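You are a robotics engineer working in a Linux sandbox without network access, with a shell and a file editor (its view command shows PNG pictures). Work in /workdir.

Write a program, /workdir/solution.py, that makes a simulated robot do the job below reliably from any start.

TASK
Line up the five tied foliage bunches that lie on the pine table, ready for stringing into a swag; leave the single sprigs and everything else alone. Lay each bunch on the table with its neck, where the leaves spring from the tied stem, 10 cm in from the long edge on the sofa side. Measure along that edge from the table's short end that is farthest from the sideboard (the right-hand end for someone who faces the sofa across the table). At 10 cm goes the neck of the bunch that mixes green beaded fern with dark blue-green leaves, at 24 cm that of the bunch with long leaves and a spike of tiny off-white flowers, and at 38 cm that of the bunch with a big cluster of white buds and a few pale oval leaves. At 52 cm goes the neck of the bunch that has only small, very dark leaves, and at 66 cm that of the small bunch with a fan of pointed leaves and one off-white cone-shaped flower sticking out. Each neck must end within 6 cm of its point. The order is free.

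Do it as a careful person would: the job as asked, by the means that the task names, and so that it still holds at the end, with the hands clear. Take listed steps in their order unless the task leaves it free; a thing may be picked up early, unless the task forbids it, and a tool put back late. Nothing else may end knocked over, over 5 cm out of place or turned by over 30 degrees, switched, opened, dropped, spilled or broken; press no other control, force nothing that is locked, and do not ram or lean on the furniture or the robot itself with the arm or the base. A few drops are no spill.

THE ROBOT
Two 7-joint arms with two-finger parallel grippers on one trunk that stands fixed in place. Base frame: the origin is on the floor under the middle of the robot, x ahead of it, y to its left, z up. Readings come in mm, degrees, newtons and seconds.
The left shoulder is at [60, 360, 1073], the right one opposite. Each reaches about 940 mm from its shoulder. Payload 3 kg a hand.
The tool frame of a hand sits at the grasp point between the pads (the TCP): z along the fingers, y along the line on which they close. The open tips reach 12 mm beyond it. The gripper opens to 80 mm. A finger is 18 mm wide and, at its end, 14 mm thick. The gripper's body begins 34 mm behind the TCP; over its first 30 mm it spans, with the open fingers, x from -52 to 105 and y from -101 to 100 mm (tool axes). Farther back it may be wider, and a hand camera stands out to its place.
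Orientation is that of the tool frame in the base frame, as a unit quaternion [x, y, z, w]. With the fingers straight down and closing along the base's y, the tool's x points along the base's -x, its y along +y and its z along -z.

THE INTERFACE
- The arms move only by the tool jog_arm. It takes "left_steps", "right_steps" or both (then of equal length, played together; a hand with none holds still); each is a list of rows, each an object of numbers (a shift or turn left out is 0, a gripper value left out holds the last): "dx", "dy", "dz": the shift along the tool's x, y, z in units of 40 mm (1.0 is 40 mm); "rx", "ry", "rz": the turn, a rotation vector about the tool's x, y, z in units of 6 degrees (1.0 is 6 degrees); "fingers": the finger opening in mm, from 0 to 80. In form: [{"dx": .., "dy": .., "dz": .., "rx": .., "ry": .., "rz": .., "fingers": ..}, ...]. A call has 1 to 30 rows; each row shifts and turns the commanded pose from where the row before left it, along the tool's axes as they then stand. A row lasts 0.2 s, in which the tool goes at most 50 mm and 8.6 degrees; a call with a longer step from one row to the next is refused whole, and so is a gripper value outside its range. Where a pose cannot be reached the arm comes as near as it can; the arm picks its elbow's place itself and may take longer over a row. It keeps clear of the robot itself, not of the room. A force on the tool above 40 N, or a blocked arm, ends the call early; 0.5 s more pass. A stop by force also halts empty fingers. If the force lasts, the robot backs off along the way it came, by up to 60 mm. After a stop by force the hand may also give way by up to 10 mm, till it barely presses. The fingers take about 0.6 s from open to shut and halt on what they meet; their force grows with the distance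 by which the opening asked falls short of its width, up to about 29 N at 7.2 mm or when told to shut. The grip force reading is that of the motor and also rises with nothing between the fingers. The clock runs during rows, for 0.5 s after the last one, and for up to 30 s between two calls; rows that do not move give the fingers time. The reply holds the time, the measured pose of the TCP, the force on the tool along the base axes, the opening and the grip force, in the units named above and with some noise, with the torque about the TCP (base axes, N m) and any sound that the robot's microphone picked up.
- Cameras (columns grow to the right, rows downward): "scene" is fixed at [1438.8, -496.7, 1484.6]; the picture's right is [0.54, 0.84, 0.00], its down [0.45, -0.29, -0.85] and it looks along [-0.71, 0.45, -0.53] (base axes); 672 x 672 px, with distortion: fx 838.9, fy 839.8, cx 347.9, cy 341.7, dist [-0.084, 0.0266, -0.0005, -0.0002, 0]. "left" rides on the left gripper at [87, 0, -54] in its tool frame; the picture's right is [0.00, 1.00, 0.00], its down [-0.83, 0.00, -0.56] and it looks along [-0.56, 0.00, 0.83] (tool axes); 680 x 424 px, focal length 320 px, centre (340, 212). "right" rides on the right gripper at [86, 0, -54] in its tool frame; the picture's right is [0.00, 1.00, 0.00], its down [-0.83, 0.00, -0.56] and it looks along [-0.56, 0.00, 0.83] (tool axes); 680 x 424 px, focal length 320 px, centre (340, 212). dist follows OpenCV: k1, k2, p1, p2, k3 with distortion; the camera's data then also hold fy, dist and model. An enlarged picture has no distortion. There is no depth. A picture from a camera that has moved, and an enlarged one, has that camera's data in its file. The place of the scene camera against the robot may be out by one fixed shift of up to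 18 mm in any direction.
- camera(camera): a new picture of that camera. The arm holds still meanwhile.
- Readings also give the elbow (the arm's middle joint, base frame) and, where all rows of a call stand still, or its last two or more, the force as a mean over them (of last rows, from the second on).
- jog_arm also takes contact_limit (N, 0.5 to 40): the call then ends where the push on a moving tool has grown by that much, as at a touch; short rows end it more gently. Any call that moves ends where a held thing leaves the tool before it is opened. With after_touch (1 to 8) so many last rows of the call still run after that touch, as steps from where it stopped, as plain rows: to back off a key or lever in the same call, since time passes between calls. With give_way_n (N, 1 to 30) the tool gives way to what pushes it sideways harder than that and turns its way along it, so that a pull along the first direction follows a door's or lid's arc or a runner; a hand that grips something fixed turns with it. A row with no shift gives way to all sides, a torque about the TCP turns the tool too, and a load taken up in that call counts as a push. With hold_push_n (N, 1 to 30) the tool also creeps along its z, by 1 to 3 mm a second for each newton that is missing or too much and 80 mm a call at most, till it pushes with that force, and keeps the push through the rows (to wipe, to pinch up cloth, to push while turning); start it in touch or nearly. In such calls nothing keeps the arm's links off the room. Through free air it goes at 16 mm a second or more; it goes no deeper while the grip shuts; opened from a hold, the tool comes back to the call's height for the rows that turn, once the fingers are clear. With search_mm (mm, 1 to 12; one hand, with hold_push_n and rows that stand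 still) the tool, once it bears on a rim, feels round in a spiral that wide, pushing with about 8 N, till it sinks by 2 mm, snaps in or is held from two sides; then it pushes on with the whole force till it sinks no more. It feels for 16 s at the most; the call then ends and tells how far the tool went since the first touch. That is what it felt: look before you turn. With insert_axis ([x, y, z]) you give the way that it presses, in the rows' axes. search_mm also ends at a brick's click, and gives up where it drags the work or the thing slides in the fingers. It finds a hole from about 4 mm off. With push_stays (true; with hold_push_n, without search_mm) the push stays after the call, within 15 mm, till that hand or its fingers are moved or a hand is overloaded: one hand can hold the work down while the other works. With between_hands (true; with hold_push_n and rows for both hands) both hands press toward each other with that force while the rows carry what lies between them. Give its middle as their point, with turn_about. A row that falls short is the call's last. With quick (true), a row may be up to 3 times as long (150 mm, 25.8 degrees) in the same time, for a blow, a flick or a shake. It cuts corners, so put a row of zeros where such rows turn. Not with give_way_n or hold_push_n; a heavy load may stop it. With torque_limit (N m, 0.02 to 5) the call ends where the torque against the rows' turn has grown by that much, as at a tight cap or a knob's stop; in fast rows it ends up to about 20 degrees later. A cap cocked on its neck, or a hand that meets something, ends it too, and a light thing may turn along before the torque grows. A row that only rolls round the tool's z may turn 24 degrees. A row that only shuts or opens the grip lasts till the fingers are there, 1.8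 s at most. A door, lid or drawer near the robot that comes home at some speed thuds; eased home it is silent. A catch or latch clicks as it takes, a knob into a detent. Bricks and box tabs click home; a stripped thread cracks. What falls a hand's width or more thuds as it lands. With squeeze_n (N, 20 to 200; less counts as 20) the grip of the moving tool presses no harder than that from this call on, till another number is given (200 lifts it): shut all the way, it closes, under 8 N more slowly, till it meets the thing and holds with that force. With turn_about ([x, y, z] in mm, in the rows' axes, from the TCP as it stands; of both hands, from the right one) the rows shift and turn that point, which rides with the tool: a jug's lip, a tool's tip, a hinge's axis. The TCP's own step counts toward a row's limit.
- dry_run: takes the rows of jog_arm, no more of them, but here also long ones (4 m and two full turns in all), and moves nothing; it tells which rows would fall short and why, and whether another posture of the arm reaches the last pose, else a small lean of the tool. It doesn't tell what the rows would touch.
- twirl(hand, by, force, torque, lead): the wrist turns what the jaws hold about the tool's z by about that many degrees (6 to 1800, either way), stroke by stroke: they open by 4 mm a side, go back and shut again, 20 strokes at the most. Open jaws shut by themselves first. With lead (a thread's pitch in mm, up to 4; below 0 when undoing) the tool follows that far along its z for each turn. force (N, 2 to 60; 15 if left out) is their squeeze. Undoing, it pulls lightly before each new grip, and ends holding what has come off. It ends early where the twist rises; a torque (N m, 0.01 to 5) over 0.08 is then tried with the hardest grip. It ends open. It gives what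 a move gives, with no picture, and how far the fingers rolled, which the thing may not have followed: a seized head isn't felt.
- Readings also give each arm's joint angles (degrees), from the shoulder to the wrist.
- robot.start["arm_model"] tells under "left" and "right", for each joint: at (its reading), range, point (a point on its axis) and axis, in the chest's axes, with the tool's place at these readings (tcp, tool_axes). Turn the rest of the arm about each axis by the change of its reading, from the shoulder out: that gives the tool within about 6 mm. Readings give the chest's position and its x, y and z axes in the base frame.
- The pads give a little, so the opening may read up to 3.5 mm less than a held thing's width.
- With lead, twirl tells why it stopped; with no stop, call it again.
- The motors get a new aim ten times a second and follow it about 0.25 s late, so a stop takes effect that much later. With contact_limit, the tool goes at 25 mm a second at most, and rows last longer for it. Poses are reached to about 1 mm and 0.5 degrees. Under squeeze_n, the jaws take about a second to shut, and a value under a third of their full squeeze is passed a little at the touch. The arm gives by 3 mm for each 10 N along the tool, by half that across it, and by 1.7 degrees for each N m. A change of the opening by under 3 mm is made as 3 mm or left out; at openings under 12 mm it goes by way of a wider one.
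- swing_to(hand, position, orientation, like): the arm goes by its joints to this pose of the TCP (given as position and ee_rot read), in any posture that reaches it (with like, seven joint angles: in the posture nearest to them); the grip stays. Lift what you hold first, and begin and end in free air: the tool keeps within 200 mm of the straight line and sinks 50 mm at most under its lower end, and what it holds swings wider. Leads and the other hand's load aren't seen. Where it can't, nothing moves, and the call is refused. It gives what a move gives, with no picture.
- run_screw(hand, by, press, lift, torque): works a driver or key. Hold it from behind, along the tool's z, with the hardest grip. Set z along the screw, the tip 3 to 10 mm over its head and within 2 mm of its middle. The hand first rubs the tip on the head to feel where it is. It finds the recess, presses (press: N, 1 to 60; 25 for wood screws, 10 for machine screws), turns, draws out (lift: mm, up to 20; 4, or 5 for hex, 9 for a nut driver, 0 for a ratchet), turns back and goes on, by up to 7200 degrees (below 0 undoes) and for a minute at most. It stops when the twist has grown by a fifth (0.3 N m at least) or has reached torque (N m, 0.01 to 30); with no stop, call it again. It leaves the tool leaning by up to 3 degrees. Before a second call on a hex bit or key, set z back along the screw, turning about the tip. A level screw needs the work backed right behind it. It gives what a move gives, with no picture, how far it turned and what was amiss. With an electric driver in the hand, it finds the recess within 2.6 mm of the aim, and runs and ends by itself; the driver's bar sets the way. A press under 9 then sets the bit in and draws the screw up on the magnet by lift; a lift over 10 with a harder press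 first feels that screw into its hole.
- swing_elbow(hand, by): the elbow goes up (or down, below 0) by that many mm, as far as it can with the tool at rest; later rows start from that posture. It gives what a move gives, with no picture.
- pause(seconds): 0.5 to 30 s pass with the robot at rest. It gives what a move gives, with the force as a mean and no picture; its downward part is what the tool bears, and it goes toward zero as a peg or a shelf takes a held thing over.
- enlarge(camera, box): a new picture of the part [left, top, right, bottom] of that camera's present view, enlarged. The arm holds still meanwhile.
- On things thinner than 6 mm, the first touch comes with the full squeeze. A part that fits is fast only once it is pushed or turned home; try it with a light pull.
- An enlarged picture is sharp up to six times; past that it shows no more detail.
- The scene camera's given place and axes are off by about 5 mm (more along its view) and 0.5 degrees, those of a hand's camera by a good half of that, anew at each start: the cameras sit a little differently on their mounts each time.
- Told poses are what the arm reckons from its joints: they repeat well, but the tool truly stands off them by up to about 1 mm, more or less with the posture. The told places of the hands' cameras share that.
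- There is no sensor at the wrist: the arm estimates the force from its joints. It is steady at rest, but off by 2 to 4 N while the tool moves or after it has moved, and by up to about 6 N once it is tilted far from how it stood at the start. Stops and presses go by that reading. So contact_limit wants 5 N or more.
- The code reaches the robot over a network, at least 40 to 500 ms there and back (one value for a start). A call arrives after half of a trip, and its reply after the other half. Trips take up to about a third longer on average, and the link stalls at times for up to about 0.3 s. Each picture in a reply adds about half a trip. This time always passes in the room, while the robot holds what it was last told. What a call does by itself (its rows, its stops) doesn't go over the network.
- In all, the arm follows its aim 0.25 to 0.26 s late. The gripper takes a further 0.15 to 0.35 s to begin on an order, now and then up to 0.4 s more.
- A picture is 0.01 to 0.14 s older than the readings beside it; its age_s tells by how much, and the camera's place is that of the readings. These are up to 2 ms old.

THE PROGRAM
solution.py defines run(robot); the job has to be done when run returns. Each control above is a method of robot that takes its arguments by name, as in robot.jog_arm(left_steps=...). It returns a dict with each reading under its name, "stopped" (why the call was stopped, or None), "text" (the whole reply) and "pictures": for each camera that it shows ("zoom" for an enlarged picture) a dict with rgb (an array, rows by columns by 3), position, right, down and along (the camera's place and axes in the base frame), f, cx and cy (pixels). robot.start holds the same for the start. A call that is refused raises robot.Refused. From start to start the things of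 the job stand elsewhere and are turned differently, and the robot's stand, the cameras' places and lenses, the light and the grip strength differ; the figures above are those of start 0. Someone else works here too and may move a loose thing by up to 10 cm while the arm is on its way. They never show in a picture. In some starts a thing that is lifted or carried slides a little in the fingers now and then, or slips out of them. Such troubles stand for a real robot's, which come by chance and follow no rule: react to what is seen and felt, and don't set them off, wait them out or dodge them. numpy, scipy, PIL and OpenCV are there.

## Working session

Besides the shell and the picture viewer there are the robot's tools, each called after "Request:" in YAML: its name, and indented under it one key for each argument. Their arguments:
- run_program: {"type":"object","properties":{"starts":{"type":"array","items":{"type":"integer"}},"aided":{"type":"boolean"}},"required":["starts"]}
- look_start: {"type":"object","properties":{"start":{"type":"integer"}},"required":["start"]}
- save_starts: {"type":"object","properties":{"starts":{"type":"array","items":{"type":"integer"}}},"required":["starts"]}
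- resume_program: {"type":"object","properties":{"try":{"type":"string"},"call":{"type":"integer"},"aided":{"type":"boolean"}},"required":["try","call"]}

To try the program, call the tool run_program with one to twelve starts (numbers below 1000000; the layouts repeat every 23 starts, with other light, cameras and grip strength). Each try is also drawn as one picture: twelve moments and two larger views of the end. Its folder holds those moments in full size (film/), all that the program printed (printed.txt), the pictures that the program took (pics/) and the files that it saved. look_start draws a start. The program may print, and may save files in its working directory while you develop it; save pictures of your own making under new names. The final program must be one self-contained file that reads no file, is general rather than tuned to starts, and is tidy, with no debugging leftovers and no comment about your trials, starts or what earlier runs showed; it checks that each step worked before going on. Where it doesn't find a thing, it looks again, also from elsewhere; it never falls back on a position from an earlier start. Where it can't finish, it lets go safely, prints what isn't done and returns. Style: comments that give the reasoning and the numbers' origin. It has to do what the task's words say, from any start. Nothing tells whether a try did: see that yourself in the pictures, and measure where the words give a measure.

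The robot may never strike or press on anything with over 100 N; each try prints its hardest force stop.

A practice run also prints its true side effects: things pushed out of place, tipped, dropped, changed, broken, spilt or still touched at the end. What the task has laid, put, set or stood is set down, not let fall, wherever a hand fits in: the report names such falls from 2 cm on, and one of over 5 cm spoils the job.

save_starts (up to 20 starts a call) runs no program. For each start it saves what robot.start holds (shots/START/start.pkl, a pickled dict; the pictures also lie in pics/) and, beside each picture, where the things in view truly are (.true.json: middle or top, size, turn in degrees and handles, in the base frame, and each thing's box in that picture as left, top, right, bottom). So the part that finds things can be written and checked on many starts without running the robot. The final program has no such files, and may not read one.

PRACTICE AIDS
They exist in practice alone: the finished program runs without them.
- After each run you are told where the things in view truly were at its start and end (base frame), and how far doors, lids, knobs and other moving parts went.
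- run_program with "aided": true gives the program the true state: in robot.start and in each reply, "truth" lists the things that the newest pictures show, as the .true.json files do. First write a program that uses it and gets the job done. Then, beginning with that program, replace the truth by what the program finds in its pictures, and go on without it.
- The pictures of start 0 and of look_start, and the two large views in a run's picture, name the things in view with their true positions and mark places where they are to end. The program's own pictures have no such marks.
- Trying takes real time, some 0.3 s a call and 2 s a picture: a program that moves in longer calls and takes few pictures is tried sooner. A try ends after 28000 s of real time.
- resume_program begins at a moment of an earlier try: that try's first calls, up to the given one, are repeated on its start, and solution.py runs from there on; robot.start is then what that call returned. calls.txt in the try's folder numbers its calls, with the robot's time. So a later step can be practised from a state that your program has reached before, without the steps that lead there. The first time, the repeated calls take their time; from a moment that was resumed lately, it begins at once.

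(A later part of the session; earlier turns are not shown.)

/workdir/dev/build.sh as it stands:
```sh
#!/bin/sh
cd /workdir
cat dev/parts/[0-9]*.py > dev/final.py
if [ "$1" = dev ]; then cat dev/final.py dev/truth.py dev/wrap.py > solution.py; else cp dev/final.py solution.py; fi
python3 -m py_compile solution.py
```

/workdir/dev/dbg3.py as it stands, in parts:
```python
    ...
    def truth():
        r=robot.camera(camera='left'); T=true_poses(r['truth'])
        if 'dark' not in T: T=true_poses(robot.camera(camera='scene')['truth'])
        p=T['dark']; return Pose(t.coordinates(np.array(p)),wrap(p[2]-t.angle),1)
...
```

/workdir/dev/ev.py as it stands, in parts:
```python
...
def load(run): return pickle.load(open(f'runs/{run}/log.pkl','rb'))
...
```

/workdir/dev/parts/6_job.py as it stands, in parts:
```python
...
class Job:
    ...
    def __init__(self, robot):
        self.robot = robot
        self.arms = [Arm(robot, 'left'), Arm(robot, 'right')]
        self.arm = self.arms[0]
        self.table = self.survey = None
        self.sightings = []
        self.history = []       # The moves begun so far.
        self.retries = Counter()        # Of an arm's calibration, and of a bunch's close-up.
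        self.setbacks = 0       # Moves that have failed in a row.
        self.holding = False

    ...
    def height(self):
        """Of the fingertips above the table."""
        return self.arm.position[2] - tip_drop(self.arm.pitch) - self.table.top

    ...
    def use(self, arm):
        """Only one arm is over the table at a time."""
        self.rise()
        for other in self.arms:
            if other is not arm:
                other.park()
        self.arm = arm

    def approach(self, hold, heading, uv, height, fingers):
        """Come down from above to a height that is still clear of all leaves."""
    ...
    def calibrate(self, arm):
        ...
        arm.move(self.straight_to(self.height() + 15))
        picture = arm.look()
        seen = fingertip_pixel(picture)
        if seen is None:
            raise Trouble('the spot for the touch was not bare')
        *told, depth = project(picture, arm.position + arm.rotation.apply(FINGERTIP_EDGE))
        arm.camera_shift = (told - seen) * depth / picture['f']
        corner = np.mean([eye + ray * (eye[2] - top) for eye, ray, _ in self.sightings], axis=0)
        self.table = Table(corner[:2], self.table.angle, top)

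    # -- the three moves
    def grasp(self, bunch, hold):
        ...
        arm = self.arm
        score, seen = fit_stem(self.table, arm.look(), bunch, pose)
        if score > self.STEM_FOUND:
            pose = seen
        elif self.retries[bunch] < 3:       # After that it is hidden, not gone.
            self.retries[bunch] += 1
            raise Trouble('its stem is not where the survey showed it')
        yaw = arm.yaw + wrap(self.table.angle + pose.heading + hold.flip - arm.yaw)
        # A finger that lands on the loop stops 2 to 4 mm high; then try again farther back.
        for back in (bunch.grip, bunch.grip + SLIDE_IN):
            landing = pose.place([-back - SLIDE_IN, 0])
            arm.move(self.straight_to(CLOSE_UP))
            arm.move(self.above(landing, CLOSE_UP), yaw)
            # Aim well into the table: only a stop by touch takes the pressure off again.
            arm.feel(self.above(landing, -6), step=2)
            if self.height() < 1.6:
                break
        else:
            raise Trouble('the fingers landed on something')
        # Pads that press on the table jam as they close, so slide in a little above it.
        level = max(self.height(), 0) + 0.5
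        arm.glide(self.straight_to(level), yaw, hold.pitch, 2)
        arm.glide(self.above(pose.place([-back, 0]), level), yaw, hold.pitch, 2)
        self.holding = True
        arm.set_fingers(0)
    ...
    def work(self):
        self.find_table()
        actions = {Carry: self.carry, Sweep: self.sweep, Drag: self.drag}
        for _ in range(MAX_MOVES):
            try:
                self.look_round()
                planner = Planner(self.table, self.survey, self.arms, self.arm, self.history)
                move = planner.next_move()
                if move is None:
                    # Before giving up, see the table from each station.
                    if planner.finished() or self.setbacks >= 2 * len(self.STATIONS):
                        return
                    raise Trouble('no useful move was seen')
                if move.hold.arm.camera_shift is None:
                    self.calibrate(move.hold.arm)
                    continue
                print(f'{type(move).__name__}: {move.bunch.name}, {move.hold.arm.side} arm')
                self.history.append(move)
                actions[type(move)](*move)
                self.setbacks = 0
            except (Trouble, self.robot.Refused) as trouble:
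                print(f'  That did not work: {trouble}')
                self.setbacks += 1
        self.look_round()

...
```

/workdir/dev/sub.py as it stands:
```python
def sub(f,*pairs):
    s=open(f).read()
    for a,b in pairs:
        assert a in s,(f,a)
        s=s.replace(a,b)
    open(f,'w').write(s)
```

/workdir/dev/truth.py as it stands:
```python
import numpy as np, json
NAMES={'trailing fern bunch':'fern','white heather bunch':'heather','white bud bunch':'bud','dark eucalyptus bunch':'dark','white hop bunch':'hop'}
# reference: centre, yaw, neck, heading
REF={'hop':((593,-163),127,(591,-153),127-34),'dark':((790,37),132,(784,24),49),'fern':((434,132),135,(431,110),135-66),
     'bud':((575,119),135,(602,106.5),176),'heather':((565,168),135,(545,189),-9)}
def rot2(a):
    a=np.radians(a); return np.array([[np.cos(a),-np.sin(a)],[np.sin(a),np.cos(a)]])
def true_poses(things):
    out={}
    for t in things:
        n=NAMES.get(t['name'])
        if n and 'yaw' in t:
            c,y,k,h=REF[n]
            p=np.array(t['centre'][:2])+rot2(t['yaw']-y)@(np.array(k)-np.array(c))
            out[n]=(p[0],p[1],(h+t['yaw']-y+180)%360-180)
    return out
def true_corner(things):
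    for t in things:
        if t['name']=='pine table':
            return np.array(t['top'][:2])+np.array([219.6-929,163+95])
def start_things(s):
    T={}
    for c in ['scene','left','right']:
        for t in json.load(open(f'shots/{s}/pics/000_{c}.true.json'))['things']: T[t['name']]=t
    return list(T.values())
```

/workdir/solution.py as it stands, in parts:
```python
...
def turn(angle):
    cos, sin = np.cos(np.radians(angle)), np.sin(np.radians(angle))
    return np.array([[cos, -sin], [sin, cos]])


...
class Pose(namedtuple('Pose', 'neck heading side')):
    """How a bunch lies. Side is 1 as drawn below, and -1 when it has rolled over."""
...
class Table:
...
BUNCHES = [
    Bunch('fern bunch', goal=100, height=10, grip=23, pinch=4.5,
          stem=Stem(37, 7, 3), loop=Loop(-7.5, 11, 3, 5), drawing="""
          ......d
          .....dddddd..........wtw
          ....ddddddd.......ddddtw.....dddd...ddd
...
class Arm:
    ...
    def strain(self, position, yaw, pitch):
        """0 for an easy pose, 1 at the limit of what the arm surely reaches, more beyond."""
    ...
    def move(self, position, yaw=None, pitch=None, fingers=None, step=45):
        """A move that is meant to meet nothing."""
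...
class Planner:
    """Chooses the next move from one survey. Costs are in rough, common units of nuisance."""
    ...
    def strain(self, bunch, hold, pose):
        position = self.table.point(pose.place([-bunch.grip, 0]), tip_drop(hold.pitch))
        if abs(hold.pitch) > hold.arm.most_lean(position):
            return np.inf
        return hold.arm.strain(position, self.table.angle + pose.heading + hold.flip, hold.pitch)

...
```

Request:
run_program:
  starts: [231]
  aided: true

```text
start 231: the program ran to its end; ended at 381 s after 233 calls; force stops 0; side effects: none; picture: runs/026_start231/film.png
truly, at the start (base frame, mm): white hop bunch middle [584.0, -146.0, 725.0], turned 163.0 degrees; pine table top [964.0, -130.0, 720.0], turned 135.0 degrees; dark eucalyptus bunch middle [794.0, 43.0, 734.0], turned 60.0 degrees; white bud bunch middle [610.0, 84.0, 729.0], turned 135.0 degrees; trailing fern bunch middle [469.0, 97.0, 724.0], turned 135.0 degrees; white heather bunch middle [601.0, 133.0, 727.0], turned 135.0 degrees; white hop spray of the white hop bunch middle [505.0, -101.0, 732.0], turned to -0.5 degrees (shut 0.0, open 30.0); willow leaf spray of the white hop bunch middle [564.0, -90.0, 730.0], turned to -0.3 degrees (shut 0.0, open 30.0); main spray of the white hop bunch middle [571.0, -91.0, 725.0], turned to 0.6 degrees (shut 0.0, open 30.0); sage leaf spray of the white bud bunch middle [574.0, 116.0, 736.0], turned to 0.4 degrees (shut 0.0, open 30.0); main spray of the trailing fern bunch middle [528.0, 175.0, 724.0], turned to 1.3 degrees (shut 0.0, open 30.0); leaf rosette of the white heather bunch middle [614.0, 124.0, 730.0], turned to -0.8 degrees (shut 0.0, open 30.0); bead fern spray of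 the trailing fern bunch middle [509.0, 165.0, 728.0], turned to -0.4 degrees (shut 0.0, open 30.0); short piece of twine middle [583.0, -73.0, 721.0]; dark eucalyptus spray of the trailing fern bunch middle [474.0, 173.0, 732.0], turned to 1.3 degrees (shut 0.0, open 30.0); willow leaf spray of the white heather bunch middle [685.0, 131.0, 728.0], turned to -0.2 degrees (shut 0.0, open 30.0)
truly, at the end (base frame, mm): white hop bunch middle [791.0, -286.0, 725.0], turned 83.0 degrees; pine table top [964.0, -130.0, 720.0], turned 135.0 degrees; dark eucalyptus bunch middle [706.0, -165.0, 734.0], turned 124.0 degrees; white bud bunch middle [605.0, -88.0, 727.0], turned 3.0 degrees; trailing fern bunch middle [409.0, 141.0, 724.0], turned 119.0 degrees; white heather bunch middle [531.0, 24.0, 727.0], turned -172.0 degrees; white bud spray of the white bud bunch middle [624.0, -43.0, 740.0], turned to -4.3 degrees (shut 0.0, open 30.0); sage leaf spray of the white bud bunch middle [653.0, -83.0, 733.0], turned to -0.9 degrees (shut 0.0, open 30.0); main spray of the white bud bunch middle [678.0, -30.0, 731.0], turned to 1.1 degrees (shut 0.0, open 30.0); short piece of twine middle [583.0, -76.0, 721.0]; leaf rosette of the white heather bunch middle [545.0, 29.0, 730.0], turned to -1.3 degrees (shut 0.0, open 30.0); main spray of the white heather bunch middle [617.0, 67.0, 729.0], turned to -0.3 degrees (shut 0.0, open 30.0); willow leaf spray of the white heather bunch middle [583.0, 90.0, 728.0], turned to -0.2 degrees (shut 0.0, open 30.0); dark eucalyptus spray of the dark eucalyptus bunch middle [744.0, -141.0, 736.0], turned to -2.0 degrees (shut 0.0, open 30.0); main spray of the dark eucalyptus bunch middle [769.0, -120.0, 729.0], turned to -0.0 degrees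 (shut 0.0, open 30.0); twine offcut middle [851.0, -67.0, 721.0]
truly, parts that move: white hop spray of the white hop bunch turns from 0 (shut) to 30 (open) degrees: -0.5 at the start, -2.3 to -0.5 on the way, -0.9 at the end; willow leaf spray of the white hop bunch turns from 0 (shut) to 30 (open) degrees: -0.3 at the start, -2.1 to -0.3 on the way, -0.3 at the end; main spray of the white hop bunch turns from 0 (shut) to 30 (open) degrees: 0.6 at the start, -1.2 to 0.6 on the way, 0.4 at the end; sage leaf spray of the white bud bunch turns from 0 (shut) to 30 (open) degrees: 0.4 at the start, -1.3 to 1.1 on the way, -0.9 at the end; main spray of the trailing fern bunch turns from 0 (shut) to 30 (open) degrees: 1.3 at the start, -3.2 to 4.4 on the way, 1.4 at the end; leaf rosette of the white heather bunch turns from 0 (shut) to 30 (open) degrees: -0.8 at the start, -2.3 to -0.8 on the way, -1.3 at the end; bead fern spray of the trailing fern bunch turns from 0 (shut) to 30 (open) degrees: -0.4 at the start, -2.4 to 1.4 on the way, -0.3 at the end; dark eucalyptus spray of the trailing fern bunch turns from 0 (shut) to 30 (open) degrees: 1.3 at the start, -0.4 to 2.9 on the way, 1.3 at the end
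   cal right [-0.3  1.9] 712.1 721.7 [261. 119.] -45.1
Carry: cone flower bunch, right arm
   fit 0.92 (-1.1 -2.4 0) (0.8 -0.7 -5) f0 p0 h-0.1 w5.2
Sweep: white bud bunch, right arm
Carry: white bud bunch, right arm
   fit 0.74 (-2.2 2.7 0) (-1.8 0.2 0) f0 p6 h2.1 w5.0
Carry: fern bunch, right arm
   fit 0.89 (-3.7 -1.4 -1) (-0.1 -1.9 1) f0 p0 h-0.4 w4.6
Carry: flower spike bunch, right arm
   fit 0.82 (-0.1 1.0 -1) (0.8 -0.9 1) f0 p0 h0.5 w8.9
   cal left [-1.3 -1.2] 721.7 720.3 [261. 119.] -45.1
Sweep: dark leaf bunch, left arm
Carry: dark leaf bunch, left arm
   fit 0.83 (-1.0 1.4 -2) (0.4 -0.3 3) f180 p0 h0.6 w5.9
Carry: dark leaf bunch, right arm
   fit 0.79 (-2.1 0.3 0) (1.1 0.2 5) f0 p0 h1.7 w23.8
  That did not work: the fingers landed on something
Carry: dark leaf bunch, right arm
   fit 0.79 (-2.1 0.3 0) (0.7 0.5 5) f0 p-6 h1.7 w6.0
Done: the neck of the fern bunch is 4 mm from its point
Done: the neck of the flower spike bunch is 2 mm from its point
Done: the neck of the white bud bunch is 29 mm from its point
Done: the neck of the dark leaf bunch is 2 mm from its point
Done: the neck of the cone flower bunch is 8 mm from its point
```

```bash
cd /workdir && sh dev/build.sh && python3 - <<'E'
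import pickle,numpy as np
log,meta=pickle.load(open('/workdir/runs/026_start231/log2.pkl','rb'))
for m in meta:
    if m[0]=='survey': print(m[1],{k:tuple(int(round(x)) for x in v) for k,v in m[5].items()})
E
sed -n 1,200p runs/026_start231/jog.txt | awk '$1>=17 && $1<=24 || $1>=64 && $1<=88' | cut -c1-170
```

```text
3 {'hop': (577, -139, 129), 'dark': (780, 45, -23), 'bud': (637, 72, 176), 'fern': (466, 75, 69), 'heather': (581, 154, -9)}
8 {'hop': (577, -139, 129), 'dark': (780, 45, -23), 'bud': (637, 72, 176), 'fern': (466, 75, 69), 'heather': (581, 154, -9)}
13 {'hop': (797, -277, 49), 'dark': (780, 45, -23), 'bud': (637, 72, 176), 'fern': (466, 75, 69), 'heather': (581, 154, -9)}
17 {'hop': (797, -277, 49), 'dark': (780, 45, -23), 'bud': (636, 76, 178), 'fern': (466, 75, 69), 'heather': (576, 161, 3)}
22 {'hop': (797, -277, 49), 'dark': (780, 45, -23), 'bud': (601, -77, 50), 'fern': (464, 74, 69), 'heather': (576, 160, 3)}
27 {'hop': (797, -277, 49), 'dark': (780, 45, -23), 'bud': (601, -77, 50), 'fern': (400, 121, 53), 'heather': (576, 156, 4)}
32 {'hop': (797, -277, 49), 'dark': (780, 45, -23), 'bud': (601, -77, 50), 'fern': (400, 121, 53), 'heather': (502, 21, 44)}
37 {'hop': (797, -277, 49), 'dark': (780, 45, -23), 'bud': (601, -77, 50), 'fern': (400, 121, 53), 'heather': (502, 21, 44)}
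41 {'hop': (797, -277, 49), 'dark': (780, 45, -23), 'bud': (578, -100, 44), 'fern': (400, 121, 53), 'heather': (502, 21, 44)}
46 {'hop': (797, -277, 49), 'dark': (712, 90, 86), 'bud': (578, -100, 44), 'fern': (400, 121, 53), 'heather': (502, 21, 44)}
51 {'hop': (797, -277, 49), 'dark': (712, 90, 86), 'bud': (578, -100, 44), 'fern': (400, 121, 53), 'heather': (502, 21, 44)}
56 {'hop': (797, -277, 49), 'dark': (698, -177, 41), 'bud': (578, -100, 44), 'fern': (400, 121, 53), 'heather': (502, 21, 44)}
17 jog r [722.9, -233.0, 779.2] y55 p0 w24.4 J[10, 46, 1, 96, -1, 38, -44] F[1, 1, 0] 
18 jog r [723.5, -232.9, 733.8] y55 p0 w24.2 J[10, 51, 1, 94, -1, 35, -44] F[-1, 1, 0] stopped in row 22 (right hand): the force on the tool changed by as much as was ask
19 jog r [722.6, -233.0, 748.7] y55 p0 w24.4 J[10, 49, 1, 95, -1, 36, -44] F[1, 1, -2] 
21 jog r [723.0, -232.7, 775.3] y55 p0 w24.4 J[10, 46, 1, 96, -1, 38, -44] F[0, 0, -1] 
22 jog r [722.9, -232.9, 853.9] y55 p0 w24.4 J[10, 37, 1, 98, -1, 44, -44] F[0, 2, -1] 
23 jog r [654.8, -10.7, 1108.5] y45 p0 w80.0 J[26, 25, 6, 78, -2, 77, -14] F[1, 1, -2] 
66 jog r [615.0, -42.0, 1074.8] y45 p0 w80.0 J[35, 16, -5, 97, 1, 68, -16] F[1, 0, -1] 
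67 jog r [665.3, 73.1, 855.6] y177 p0 w23.8 J[25, 51, 14, 75, -13, 56, -136] F[0, 1, -1] 
68 jog r [665.6, 72.3, 854.7] y177 p5 w23.8 J[27, 48, 12, 81, -17, 48, -132] F[1, 1, -1] 
69 jog r [664.0, 73.3, 777.6] y177 p6 w23.8 J[29, 56, 9, 79, -17, 42, -132] F[2, 0, 0] 
71 jog r [664.3, 73.2, 775.9] y177 p6 w23.8 J[29, 56, 9, 78, -17, 42, -131] F[0, 0, 0] 
72 jog r [663.8, 74.9, 776.0] y178 p6 w23.8 J[29, 56, 9, 79, -17, 42, -132] F[1, 0, -1] 
73 jog r [664.1, 75.4, 734.7] y178 p6 w23.8 J[29, 61, 9, 76, -18, 40, -132] F[0, 1, 0] stopped in row 24 (right hand): the force on the tool changed by as much as was ask
74 jog r [664.2, 75.3, 734.7] y177 p6 w23.8 J[30, 61, 9, 76, -18, 40, -131] F[1, 1, 0] 
75 jog r [660.6, 74.8, 736.1] y178 p6 w23.8 J[29, 60, 9, 77, -18, 39, -131] F[1, 0, 0] 
76 jog r [660.5, 74.9, 736.7] y178 p5 w5.0 J[29, 60, 9, 77, -18, 40, -131] F[2, 0, 2] 
77 jog r [660.6, 74.8, 778.6] y178 p5 w4.3 J[28, 55, 10, 79, -18, 42, -132] F[0, 1, -1] 
78 jog r [584.2, -94.4, 779.8] y44 p5 w4.3 J[43, 37, -15, 113, 12, 37, -25] F[0, 1, -2] 
79 jog r [585.3, -94.3, 735.9] y44 p5 w4.4 J[40, 43, -13, 111, 14, 33, -26] F[1, 0, 3] 
80 jog r [585.1, -94.1, 735.4] y44 p5 w16.2 J[41, 43, -13, 111, 14, 34, -26] F[0, 1, 2] 
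81 jog r [582.1, -97.5, 735.5] y44 p5 w16.4 J[41, 42, -13, 112, 14, 33, -26] F[1, 1, 1] 
82 jog r [581.8, -97.7, 776.2] y44 p5 w16.4 J[42, 37, -14, 114, 12, 36, -25] F[0, 0, -2] 
83 jog r [582.1, -97.7, 854.1] y44 p5 w16.4 J[43, 27, -16, 115, 8, 44, -23] F[1, 0, -1] 
84 jog r [654.9, -11.7, 1108.8] y44 p0 w80.0 J[43, 26, -16, 78, 7, 77, -19] F[1, 0, -1] 
87 jog r [616.1, -41.8, 1075.8] y44 p24 w80.0 J[42, 37, -17, 64, 3, 105, -18] F[1, 1, -1] 
```

```bash
cd /workdir && python3 - <<'E'
import pickle,numpy as np,glob
for d in sorted(glob.glob('/workdir/runs/0*_start*')):
    try: log,meta=pickle.load(open(d+'/log2.pkl','rb'))
    except Exception as e: continue
    S=[m for m in meta if m[0] in('survey','fit')]
    o=[];prev=None;fit=None
    for m in S:
        if m[0]=='fit':
            fit=m[2]
            if prev and m[6] is not None and fit in prev:
                dd=np.hypot(*(np.array(m[6][:2])-prev[fit][:2]))
                if dd>10: o.append('[%s moved %d before close-up]'%(fit,dd))
            continue
        T=m[5]
        if prev:
            ch=['%s%d'%(k[:2],np.hypot(*(np.array(T[k][:2])-prev[k][:2]))) for k in T if k in prev and k!=fit and np.hypot(*(np.array(T[k][:2])-prev[k][:2]))>15]
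            if ch: o.append('%s:%s'%(fit,','.join(ch)))
        prev=T;fit=None
    print(d[-11:],*o)
E
```

```text
/013_start3
/013_start8
/014_start3
/014_start8 None:da77
/016_start1
/016_start3
/016_start8
/017_start8
/018_start8 None:da88 None:da26 None:da40
/019_start0
/019_start1 None:bu22 None:da33
/019_start3
020_start27
020_start28
020_start30
020_start33 dark:bu22
020_start34
020_start35 None:da24
023_start31 None:da58 None:da65 None:da153
023_start34 None:da100
023_start35
023_start45 None:da47
26_start231 None:bu32
```

```bash
cd /workdir && python3 - <<'E'
import pickle,numpy as np,glob
exec(open('dev/truth.py').read())
for d in sorted(glob.glob('/workdir/runs/0*_start*')):
    try: log,meta=pickle.load(open(d+'/log2.pkl','rb'))
    except Exception as e: continue
    s=int(d.split('start')[-1])%23
    T0=true_poses(start_things(s)); S=[m for m in meta if m[0]=='survey']
    if not S: continue
    T=S[0][5]
    print(d[-11:],['%s%d'%(k,np.hypot(*(np.array(T[k][:2])-T0[k][:2]))) for k in T if k in T0 and np.hypot(*(np.array(T[k][:2])-T0[k][:2]))>5],end='; ')
E
echo; grep -l -i "someone\|moved by" runs/*/printed.txt runs/*/calls.txt 2>/dev/null | head
```

```text
/013_start3 []; /013_start8 []; /014_start3 []; /014_start8 []; /016_start1 []; /016_start3 []; /016_start8 []; /017_start8 ['hop218', 'bud153', 'fern85', 'heather157']; /018_start8 []; /019_start0 []; /019_start1 []; /019_start3 []; 020_start27 []; 020_start28 []; 020_start30 []; 020_start33 []; 020_start34 []; 020_start35 []; 023_start31 []; 023_start34 []; 023_start35 []; 023_start45 []; 26_start231 []; 
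```

```bash
cd /workdir && python3 - <<'E'
import sys; sys.path.insert(0,'dev')
from sub import sub
sub('dev/parts/6_job.py',
 ("""        self.table = self.survey = None
        self.sightings = []
""","""        self.table = self.survey = None
        self.tables = {}        # As each arm has felt it: their readings are each 1 mm out.
        self.sightings = []
"""),
 ("""        self.arm = arm

""","""        self.arm, self.table = arm, self.tables.get(arm, self.table)

"""),
 ("""        self.table = Table(corner[:2], self.table.angle, top)
""","""        self.table = self.tables[arm] = Table(corner[:2], self.table.angle, top)
"""),
 ("if move.hold.arm.camera_shift is None:","if move.hold.arm not in self.tables:"),
 ("""        # A finger that lands on the loop stops 2 to 4 mm high; then try again farther back.
""","""        # A finger that lands on the loop stops 2 to 4 mm high; then try again farther back. If
        # moves keep failing, the table's height may be what is wrong, so allow a little more.
        highest = 1.6 + 0.5 * min(self.setbacks, 3)
"""),
 ("            if self.height() < 1.6:\n","            if self.height() < highest:\n"))
E
cat > dev/inject.py <<'E'


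# ---- dev only: first carry of some bunches lands off target
_cy=Job.carry; _done=set()
def _carry(s,b,h,t):
    if b not in _done and np.linalg.norm(t.neck-b.goal)<20 and b in (BUNCHES[2],BUNCHES[int(abs(s.robot.start['left_position'][0])*10)%5]):
        _done.add(b); r=np.random.default_rng(int(abs(s.robot.start['left_position'][1])*10)+len(_done))
        for _ in range(30):
            q=Pose(t.neck+turn(r.uniform(0,360))[:,0]*r.uniform(45,65),t.heading+r.uniform(-30,30),t.side)
            if q.neck[1]>55 and Planner(s.table,s.survey,s.arms,s.arm,[]).strain(b,h,q)<0.9: t=q; break
        print('   INJECT',t.neck.round(),round(t.heading),end='')
    _cy(s,b,h,t)
Job.carry=_carry
E
sh dev/build.sh dev; cat dev/inject.py >> solution.py; python3 -m py_compile solution.py
```

```text
(no output)
```

Request:
run_program:
  starts: [50,51,52,55]
  aided: true

```text
start 50: the program ran to its end; ended at 314 s after 206 calls; force stops 0; side effects: none; picture: runs/027_start50/film.png
truly, at the start (base frame, mm): white hop bunch middle [661.0, -196.0, 725.0], turned 158.0 degrees; pine table top [964.0, -130.0, 720.0], turned 135.0 degrees; dark eucalyptus bunch middle [799.0, -7.0, 734.0], turned 135.0 degrees; white bud bunch middle [610.0, 84.0, 729.0], turned 135.0 degrees; trailing fern bunch middle [469.0, 97.0, 724.0], turned 135.0 degrees; white heather bunch middle [601.0, 133.0, 727.0], turned 135.0 degrees; dark eucalyptus spray of the trailing fern bunch middle [474.0, 173.0, 732.0], turned to 1.3 degrees (shut 0.0, open 30.0); bead fern spray of the trailing fern bunch middle [509.0, 165.0, 728.0], turned to -0.4 degrees (shut 0.0, open 30.0); main spray of the trailing fern bunch middle [528.0, 175.0, 724.0], turned to 1.3 degrees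 (shut 0.0, open 30.0); sage leaf spray of the white bud bunch middle [574.0, 116.0, 736.0], turned to 0.4 degrees (shut 0.0, open 30.0); white hop spray of the white hop bunch middle [586.0, -145.0, 732.0], turned to -1.1 degrees (shut 0.0, open 30.0); main spray of the white bud bunch middle [518.0, 100.0, 731.0], turned to 3.7 degrees (shut 0.0, open 30.0); leaf rosette of the white heather bunch middle [614.0, 124.0, 730.0], turned to -0.8 degrees (shut 0.0, open 30.0); white bud spray of the white bud bunch middle [563.0, 67.0, 738.0], turned to -4.8 degrees (shut 0.0, open 30.0); willow leaf spray of the white hop bunch middle [646.0, -138.0, 730.0], turned to 0.1 degrees (shut 0.0, open 30.0); main spray of the white hop bunch middle [653.0, -141.0, 724.0], turned to 0.4 degrees (shut 0.0, open 30.0)
truly, at the end (base frame, mm): white hop bunch middle [791.0, -288.0, 725.0], turned 83.0 degrees; pine table top [964.0, -130.0, 720.0], turned 135.0 degrees; dark eucalyptus bunch middle [706.0, -168.0, 734.0], turned 127.0 degrees; white bud bunch middle [629.0, -63.0, 727.0], turned 9.0 degrees; trailing fern bunch middle [410.0, 138.0, 724.0], turned 119.0 degrees; white heather bunch middle [530.0, 22.0, 727.0], turned -171.0 degrees; white bud spray of the white bud bunch middle [644.0, -17.0, 740.0], turned to -4.6 degrees (shut 0.0, open 30.0); sage leaf spray of the white bud bunch middle [676.0, -53.0, 733.0], turned to -0.5 degrees (shut 0.0, open 30.0); main spray of the white bud bunch middle [696.0, 2.0, 731.0], turned to 1.5 degrees (shut 0.0, open 30.0); short piece of twine middle [584.0, -76.0, 721.0]; leaf rosette of the white heather bunch middle [544.0, 27.0, 730.0], turned to -1.1 degrees (shut 0.0, open 30.0); main spray of the white heather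 bunch middle [615.0, 67.0, 729.0], turned to -0.3 degrees (shut 0.0, open 30.0); willow leaf spray of the white heather bunch middle [581.0, 89.0, 728.0], turned to -0.2 degrees (shut 0.0, open 30.0); dark eucalyptus spray of the dark eucalyptus bunch middle [743.0, -141.0, 736.0], turned to -2.0 degrees (shut 0.0, open 30.0); main spray of the dark eucalyptus bunch middle [768.0, -120.0, 729.0], turned to -0.0 degrees (shut 0.0, open 30.0); twine offcut middle [851.0, -67.0, 721.0]
truly, parts that move: dark eucalyptus spray of the trailing fern bunch turns from 0 (shut) to 30 (open) degrees: 1.3 at the start, -5.4 to 1.3 on the way, 1.2 at the end; bead fern spray of the trailing fern bunch turns from 0 (shut) to 30 (open) degrees: -0.4 at the start, -2.8 to -0.4 on the way, -0.5 at the end; main spray of the trailing fern bunch turns from 0 (shut) to 30 (open) degrees: 1.3 at the start, -7.6 to 1.3 on the way, 1.1 at the end; sage leaf spray of the white bud bunch turns from 0 (shut) to 30 (open) degrees: 0.4 at the start, -1.3 to 1.1 on the way, -0.5 at the end; white hop spray of the white hop bunch turns from 0 (shut) to 30 (open) degrees: -1.1 at the start, -2.3 to -1 on the way, -1 at the end; main spray of the white bud bunch turns from 0 (shut) to 30 (open) degrees: 3.7 at the start, -1 to 3.7 on the way, 1.5 at the end; leaf rosette of the white heather bunch turns from 0 (shut) to 30 (open) degrees: -0.8 at the start, -2.2 to -0.8 on the way, -1.1 at the end; white bud spray of the white bud bunch turns from 0 (shut) to 30 (open) degrees: -4.8 at the start, -4.8 to -3.4 on the way, -4.6 at the end
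   cal right [1.1 1. ] 713.4 720.6 [260. 117.] -45.0
Carry: cone flower bunch, right arm
   fit 0.86 (0.4 -0.8 0) (2.1 -2.0 -5) f0 p0 h1.0 w4.6
Carry: dark leaf bunch, right arm
   INJECT [564.  79.] 62   fit 0.84 (-2.0 -0.4 0) (-0.6 -1.0 2) f0 p-6 h0.8 w5.2
Carry: dark leaf bunch, right arm
   fit 0.85 (4.0 2.3 -6) (1.6 0.4 2) f0 p0 h1.1 w6.0
Sweep: white bud bunch, right arm
Carry: white bud bunch, right arm
   INJECT [432. 115.] 112   fit 0.83 (-2.9 -4.1 1) (-1.2 -1.6 -1) f0 p6 h3.0 w4.3
Carry: white bud bunch, right arm
   fit 0.72 (-0.1 0.8 -1) (-3.8 -2.4 -4) f0 p-6 h1.0 w3.8
Carry: fern bunch, right arm
   fit 0.89 (-3.5 0.5 -1) (0.2 -1.2 1) f0 p0 h1.0 w4.0
Carry: flower spike bunch, right arm
   fit 0.85 (-1.6 1.8 -2) (-0.6 -0.0 0) f0 p0 h0.9 w9.0
Done: the neck of the fern bunch is 4 mm from its point
Done: the neck of the flower spike bunch is 2 mm from its point
Done: the neck of the white bud bunch is 6 mm from its point
Done: the neck of the dark leaf bunch is 0 mm from its point
Done: the neck of the cone flower bunch is 8 mm from its point

start 51: the program ran to its end; ended at 338 s after 202 calls; force stops 0; side effects: none; picture: runs/027_start51/film.png
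truly, at the start (base frame, mm): white hop bunch middle [621.0, -204.0, 725.0], turned 144.0 degrees; pine table top [964.0, -130.0, 720.0], turned 135.0 degrees; dark eucalyptus bunch middle [799.0, -7.0, 734.0], turned 135.0 degrees; white bud bunch middle [610.0, 84.0, 729.0], turned 135.0 degrees; trailing fern bunch middle [469.0, 97.0, 724.0], turned 135.0 degrees; white heather bunch middle [601.0, 133.0, 727.0], turned 135.0 degrees; dark eucalyptus spray of the trailing fern bunch middle [474.0, 173.0, 732.0], turned to 1.3 degrees (shut 0.0, open 30.0); bead fern spray of the trailing fern bunch middle [509.0, 165.0, 728.0], turned to -0.4 degrees (shut 0.0, open 30.0); main spray of the trailing fern bunch middle [528.0, 175.0, 724.0], turned to 1.3 degrees (shut 0.0, open 30.0); sage leaf spray of the white bud bunch middle [574.0, 116.0, 736.0], turned to 0.4 degrees (shut 0.0, open 30.0); main spray of the white bud bunch middle [518.0, 100.0, 731.0], turned to 3.7 degrees (shut 0.0, open 30.0); leaf rosette of the white heather bunch middle [614.0, 124.0, 730.0], turned to -0.8 degrees (shut 0.0, open 30.0); white bud spray of the white bud bunch middle [563.0, 67.0, 738.0], turned to -4.8 degrees (shut 0.0, open 30.0); willow leaf spray of the white heather bunch middle [685.0, 131.0, 728.0], turned to -0.2 degrees (shut 0.0, open 30.0); main spray of the white heather bunch middle [687.0, 91.0, 729.0], turned to -0.3 degrees (shut 0.0, open 30.0); willow leaf spray of the white hop bunch middle [621.0, -144.0, 730.0], turned to 0.1 degrees (shut 0.0, open 30.0)
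truly, at the end (base frame, mm): white hop bunch middle [786.0, -285.0, 725.0], turned 80.0 degrees; pine table top [964.0, -130.0, 720.0], turned 135.0 degrees; dark eucalyptus bunch middle [701.0, -164.0, 734.0], turned 125.0 degrees; white bud bunch middle [624.0, -60.0, 727.0], turned 9.0 degrees; trailing fern bunch middle [405.0, 142.0, 724.0], turned 119.0 degrees; white heather bunch middle [525.0, 25.0, 727.0], turned -169.0 degrees; white bud spray of the white bud bunch middle [639.0, -14.0, 740.0], turned to -4.7 degrees (shut 0.0, open 30.0); sage leaf spray of the white bud bunch middle [671.0, -51.0, 733.0], turned to -0.6 degrees (shut 0.0, open 30.0); short piece of twine middle [583.0, -73.0, 721.0]; main spray of the white bud bunch middle [691.0, 4.0, 731.0], turned to 1.2 degrees (shut 0.0, open 30.0); leaf rosette of the white heather bunch middle [539.0, 31.0, 730.0], turned to -1.1 degrees (shut 0.0, open 30.0); main spray of the white heather bunch middle [607.0, 74.0, 729.0], turned to -0.3 degrees (shut 0.0, open 30.0); willow leaf spray of the white heather bunch middle [572.0, 95.0, 728.0], turned to -0.2 degrees (shut 0.0, open 30.0); dark eucalyptus spray of the dark eucalyptus bunch middle [739.0, -139.0, 736.0], turned to -2.0 degrees (shut 0.0, open 30.0); main spray of the dark eucalyptus bunch middle [764.0, -119.0, 729.0], turned to -0.0 degrees (shut 0.0, open 30.0); twine offcut middle [851.0, -67.0, 721.0]
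truly, parts that move: dark eucalyptus spray of the trailing fern bunch turns from 0 (shut) to 30 (open) degrees: 1.3 at the start, -5.3 to 2.4 on the way, 1.4 at the end; bead fern spray of the trailing fern bunch turns from 0 (shut) to 30 (open) degrees: -0.4 at the start, -2.9 to 0.9 on the way, -0.3 at the end; main spray of the trailing fern bunch turns from 0 (shut) to 30 (open) degrees: 1.3 at the start, -1 to 3.6 on the way, 1.5 at the end; sage leaf spray of the white bud bunch turns from 0 (shut) to 30 (open) degrees: 0.4 at the start, -0.9 to 1.3 on the way, -0.6 at the end; main spray of the white bud bunch turns from 0 (shut) to 30 (open) degrees: 3.7 at the start, -1.1 to 3.7 on the way, 1.2 at the end; leaf rosette of the white heather bunch turns from 0 (shut) to 30 (open) degrees: -0.8 at the start, -2.3 to -0.8 on the way, -1.1 at the end; white bud spray of the white bud bunch turns from 0 (shut) to 30 (open) degrees: -4.8 at the start, -4.8 to -3.5 on the way, -4.7 at the end; willow leaf spray of the white heather bunch turns from 0 (shut) to 30 (open) degrees: -0.2 at the start, -5.8 to -0.2 on the way, -0.2 at the end
   cal right [1.8 2.5] 719.9 720.4 [255. 120.] -45.1
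Carry: cone flower bunch, right arm
   fit 0.82 (4.6 -2.2 0) (1.3 0.2 -3) f0 p0 h0.3 w4.8
Carry: dark leaf bunch, right arm
   INJECT [475. 145.] 95   fit 0.73 (-1.4 2.5 0) (-1.1 1.0 5) f0 p-6 h1.6 w5.5
Carry: dark leaf bunch, right arm
   fit 0.77 (0.9 6.1 -2) (-0.8 0.6 3) f0 p0 h0.8 w5.5
Sweep: white bud bunch, right arm
Carry: white bud bunch, right arm
   INJECT [338. 145.] 88   fit 0.68 (0.5 2.4 -1) (-1.6 -0.5 -1) f0 p6 h0.6 w4.1
Carry: white bud bunch, right arm
   fit 0.64 (4.4 1.8 -1) (-3.7 -5.6 -10M) f0 p-6 h3.6 w3.9
Carry: fern bunch, right arm
   fit 0.87 (-3.6 0.4 -1) (1.0 -0.5 4) f0 p0 h0.5 w4.2
Carry: flower spike bunch, right arm
   fit 0.75 (-2.5 2.5 -2) (-0.9 -0.0 -2) f0 p0 h0.2 w8.8
Done: the neck of the fern bunch is 2 mm from its point
Done: the neck of the flower spike bunch is 2 mm from its point
Done: the neck of the white bud bunch is 7 mm from its point
Done: the neck of the dark leaf bunch is 8 mm from its point
Done: the neck of the cone flower bunch is 13 mm from its point

start 52: the program ran to its end; ended at 345 s after 199 calls; force stops 0; side effects: none; picture: runs/027_start52/film.png
truly, at the start (base frame, mm): white hop bunch middle [644.0, -158.0, 725.0], turned 143.0 degrees; pine table top [964.0, -130.0, 720.0], turned 135.0 degrees; dark eucalyptus bunch middle [754.0, 9.0, 734.0], turned 98.0 degrees; white bud bunch middle [610.0, 84.0, 729.0], turned 135.0 degrees; trailing fern bunch middle [469.0, 97.0, 724.0], turned 135.0 degrees; white heather bunch middle [601.0, 133.0, 727.0], turned 135.0 degrees; main spray of the trailing fern bunch middle [528.0, 175.0, 724.0], turned to 1.3 degrees (shut 0.0, open 30.0); bead fern spray of the trailing fern bunch middle [509.0, 165.0, 728.0], turned to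 -0.4 degrees (shut 0.0, open 30.0); dark eucalyptus spray of the trailing fern bunch middle [474.0, 173.0, 732.0], turned to 1.3 degrees (shut 0.0, open 30.0); sage leaf spray of the white bud bunch middle [574.0, 116.0, 736.0], turned to 0.4 degrees (shut 0.0, open 30.0); leaf rosette of the white heather bunch middle [614.0, 124.0, 730.0], turned to -0.8 degrees (shut 0.0, open 30.0); main spray of the white bud bunch middle [518.0, 100.0, 731.0], turned to 3.7 degrees (shut 0.0, open 30.0); willow leaf spray of the white heather bunch middle [685.0, 131.0, 728.0], turned to -0.2 degrees (shut 0.0, open 30.0); white hop spray of the white hop bunch middle [585.0, -89.0, 732.0], turned to -1.1 degrees (shut 0.0, open 30.0); white bud spray of the white bud bunch middle [563.0, 67.0, 738.0], turned to -4.8 degrees (shut 0.0, open 30.0); short piece of twine middle [583.0, -73.0, 721.0]
truly, at the end (base frame, mm): white hop bunch middle [789.0, -276.0, 725.0], turned 82.0 degrees; pine table top [964.0, -130.0, 720.0], turned 135.0 degrees; dark eucalyptus bunch middle [703.0, -154.0, 734.0], turned 124.0 degrees; white bud bunch middle [621.0, -56.0, 727.0], turned 8.0 degrees; trailing fern bunch middle [404.0, 148.0, 724.0], turned 119.0 degrees; white heather bunch middle [527.0, 35.0, 727.0], turned -169.0 degrees; white bud spray of the white bud bunch middle [637.0, -10.0, 740.0], turned to -4.6 degrees (shut 0.0, open 30.0); sage leaf spray of the white bud bunch middle [668.0, -47.0, 733.0], turned to -0.6 degrees (shut 0.0, open 30.0); main spray of the white bud bunch middle [690.0, 8.0, 731.0], turned to 1.7 degrees (shut 0.0, open 30.0); short piece of twine middle [585.0, -77.0, 721.0]; leaf rosette of the white heather bunch middle [541.0, 41.0, 730.0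], turned to -1.2 degrees (shut 0.0, open 30.0); main spray of the white heather bunch middle [610.0, 83.0, 729.0], turned to -0.3 degrees (shut 0.0, open 30.0); willow leaf spray of the white heather bunch middle [575.0, 104.0, 728.0], turned to -0.2 degrees (shut 0.0, open 30.0); dark eucalyptus spray of the dark eucalyptus bunch middle [742.0, -129.0, 736.0], turned to -2.0 degrees (shut 0.0, open 30.0); main spray of the dark eucalyptus bunch middle [767.0, -109.0, 729.0], turned to -0.0 degrees (shut 0.0, open 30.0); twine offcut middle [851.0, -67.0, 721.0]
truly, parts that move: main spray of the trailing fern bunch turns from 0 (shut) to 30 (open) degrees: 1.3 at the start, -7.3 to 4.3 on the way, 1.4 at the end; bead fern spray of the trailing fern bunch turns from 0 (shut) to 30 (open) degrees: -0.4 at the start, -2.8 to 1.3 on the way, -0.3 at the end; dark eucalyptus spray of the trailing fern bunch turns from 0 (shut) to 30 (open) degrees: 1.3 at the start, -5.4 to 2.6 on the way, 1.4 at the end; sage leaf spray of the white bud bunch turns from 0 (shut) to 30 (open) degrees: 0.4 at the start, -0.6 to 22 on the way, -0.6 at the end; leaf rosette of the white heather bunch turns from 0 (shut) to 30 (open) degrees: -0.8 at the start, -2.4 to -0.8 on the way, -1.2 at the end; main spray of the white bud bunch turns from 0 (shut) to 30 (open) degrees: 3.7 at the start, -1.3 to 3.7 on the way, 1.7 at the end; willow leaf spray of the white heather bunch turns from 0 (shut) to 30 (open) degrees: -0.2 at the start, -5.7 to -0 on the way, -0.2 at the end; white hop spray of the white hop bunch turns from 0 (shut) to 30 (open) degrees: -1.1 at the start, -2.3 to -0.9 on the way, -1 at the end
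   cal right [ 2.5 -0.1] 720.6 720.4 [255. 126.] -44.7
Carry: cone flower bunch, right arm
   fit 0.85 (2.3 2.2 0) (1.4 -1.6 -5) f0 p0 h-0.3 w4.6
Carry: dark leaf bunch, right arm
   fit 0.81 (-4.1 4.4 -1) (-1.6 1.2 4) f0 p0 h1.4 w5.3
Sweep: white bud bunch, right arm
Carry: white bud bunch, right arm
   INJECT [443. 105.] 83   fit 0.80 (0.5 0.6 0) (-2.2 -3.0 0) f0 p6 h0.7 w4.1
Carry: white bud bunch, right arm
   fit 0.61 (1.1 2.2 0) (12.7 -0.8 3) f0 p-6 h2.3 w24.5
  That did not work: the fingers landed on something
Carry: white bud bunch, right arm
   fit 0.78 (2.6 3.4 0) (7.4 -1.8 0) f0 p0 h1.2 w4.3
Carry: fern bunch, right arm
   fit 0.81 (-1.9 4.2 0) (0.1 0.0 2) f0 p0 h1.2 w4.3
Carry: flower spike bunch, right arm
   fit 0.79 (-3.4 3.6 -1) (-2.8 0.7 -1) f0 p0 h0.4 w8.4
Done: the neck of the fern bunch is 5 mm from its point
Done: the neck of the flower spike bunch is 2 mm from its point
Done: the neck of the white bud bunch is 3 mm from its point
Done: the neck of the dark leaf bunch is 7 mm from its point
Done: the neck of the cone flower bunch is 10 mm from its point

start 55: the program ran to its end; ended at 302 s after 201 calls; force stops 0; side effects: none; picture: runs/027_start55/film.png
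truly, at the start (base frame, mm): white hop bunch middle [571.0, -161.0, 725.0], turned 112.0 degrees; pine table top [964.0, -130.0, 720.0], turned 135.0 degrees; dark eucalyptus bunch middle [771.0, -2.0, 734.0], turned 131.0 degrees; white bud bunch middle [610.0, 84.0, 729.0], turned 135.0 degrees; trailing fern bunch middle [469.0, 97.0, 724.0], turned 135.0 degrees; white heather bunch middle [601.0, 133.0, 727.0], turned 135.0 degrees; main spray of the trailing fern bunch middle [528.0, 175.0, 724.0], turned to 1.3 degrees (shut 0.0, open 30.0); bead fern spray of the trailing fern bunch middle [509.0, 165.0, 728.0], turned to -0.4 degrees (shut 0.0, open 30.0); sage leaf spray of the white bud bunch middle [574.0, 116.0, 736.0], turned to 0.4 degrees (shut 0.0, open 30.0); dark eucalyptus spray of the trailing fern bunch middle [474.0, 173.0, 732.0], turned to 1.3 degrees (shut 0.0, open 30.0); leaf rosette of the white heather bunch middle [614.0, 124.0, 730.0], turned to -0.8 degrees (shut 0.0, open 30.0); main spray of the white bud bunch middle [518.0, 100.0, 731.0], turned to 3.7 degrees (shut 0.0, open 30.0); white bud spray of the white bud bunch middle [563.0, 67.0, 738.0], turned to -4.8 degrees (shut 0.0, open 30.0); willow leaf spray of the white heather bunch middle [685.0, 131.0, 728.0], turned to -0.2 degrees (shut 0.0, open 30.0); willow leaf spray of the white hop bunch middle [601.0, -110.0, 730.0], turned to 0.1 degrees (shut 0.0, open 30.0); white hop spray of the white hop bunch middle [555.0, -71.0, 732.0], turned to -1.1 degrees (shut 0.0, open 30.0)
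truly, at the end (base frame, mm): white hop bunch middle [786.0, -283.0, 725.0], turned 80.0 degrees; pine table top [964.0, -130.0, 720.0], turned 135.0 degrees; dark eucalyptus bunch middle [699.0, -163.0, 734.0], turned 125.0 degrees; white bud bunch middle [621.0, -60.0, 727.0], turned 8.0 degrees; trailing fern bunch middle [402.0, 142.0, 724.0], turned 119.0 degrees; white heather bunch middle [522.0, 25.0, 727.0], turned -171.0 degrees; white bud spray of the white bud bunch middle [636.0, -14.0, 740.0], turned to -4.8 degrees (shut 0.0, open 30.0); sage leaf spray of the white bud bunch middle [668.0, -52.0, 733.0], turned to -0.6 degrees (shut 0.0, open 30.0); main spray of the white bud bunch middle [689.0, 3.0, 731.0], turned to 1.6 degrees (shut 0.0, open 30.0); short piece of twine middle [584.0, -77.0, 721.0]; leaf rosette of the white heather bunch middle [536.0, 31.0, 730.0], turned to -1.2 degrees (shut 0.0, open 30.0); main spray of the white heather bunch middle [607.0, 71.0, 729.0], turned to -0.3 degrees (shut 0.0, open 30.0); willow leaf spray of the white heather bunch middle [573.0, 93.0, 728.0], turned to -0.2 degrees (shut 0.0, open 30.0); dark eucalyptus spray of the dark eucalyptus bunch middle [737.0, -138.0, 736.0], turned to -2.0 degrees (shut 0.0, open 30.0); main spray of the dark eucalyptus bunch middle [762.0, -117.0, 729.0], turned to -0.0 degrees (shut 0.0, open 30.0); twine offcut middle [851.0, -67.0, 721.0]
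truly, parts that move: main spray of the trailing fern bunch turns from 0 (shut) to 30 (open) degrees: 1.3 at the start, -4.4 to 1.4 on the way, 1.3 at the end; bead fern spray of the trailing fern bunch turns from 0 (shut) to 30 (open) degrees: -0.4 at the start, -2.9 to -0.3 on the way, -0.4 at the end; sage leaf spray of the white bud bunch turns from 0 (shut) to 30 (open) degrees: 0.4 at the start, -0.7 to 1.1 on the way, -0.6 at the end; dark eucalyptus spray of the trailing fern bunch turns from 0 (shut) to 30 (open) degrees: 1.3 at the start, -0.9 to 1.3 on the way, 1.2 at the end; leaf rosette of the white heather bunch turns from 0 (shut) to 30 (open) degrees: -0.8 at the start, -2.3 to -0.8 on the way, -1.2 at the end; main spray of the white bud bunch turns from 0 (shut) to 30 (open) degrees: 3.7 at the start, -0.9 to 3.7 on the way, 1.6 at the end; white bud spray of the white bud bunch turns from 0 (shut) to 30 (open) degrees: -4.8 at the start, -4.8 to -3.5 on the way, -4.8 at the end; willow leaf spray of the white heather bunch turns from 0 (shut) to 30 (open) degrees: -0.2 at the start, -5.8 to 0.5 on the way, -0.2 at the end
   cal right [-2.4  0.7] 722.2 720.2 [252. 118.] -44.9
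Carry: cone flower bunch, right arm
   fit 0.75 (-0.8 0.8 1) (-0.9 1.5 1) f0 p0 h1.0 w4.5
Carry: dark leaf bunch, right arm
   INJECT [483. 134.] 94   fit 0.77 (-5.0 2.9 0) (-2.7 -0.2 5) f0 p0 h1.2 w5.5
Carry: dark leaf bunch, right arm
   fit 0.77 (-3.7 3.5 0) (-2.2 -0.1 5) f0 p-6 h1.1 w5.7
Sweep: white bud bunch, right arm
Carry: white bud bunch, right arm
   INJECT [334. 105.] 67   fit 0.78 (0.5 1.6 0) (-0.8 -0.6 -2) f0 p6 h-0.2 w4.3
Carry: fern bunch, right arm
   fit 0.87 (-3.8 1.3 0) (-0.8 -0.6 2) f0 p0 h1.1 w4.2
Carry: flower spike bunch, right arm
   fit 0.77 (-4.7 2.0 -1) (-0.6 -1.0 1) f0 p0 h1.1 w9.1
Carry: white bud bunch, right arm
   fit 0.60 (-2.5 1.3 0) (-5.2 -1.7 0) f0 p-6 h0.9 w4.2
Done: the neck of the fern bunch is 2 mm from its point
Done: the neck of the flower spike bunch is 2 mm from its point
Done: the neck of the white bud bunch is 5 mm from its point
Done: the neck of the dark leaf bunch is 6 mm from its point
Done: the neck of the cone flower bunch is 10 mm from its point
```

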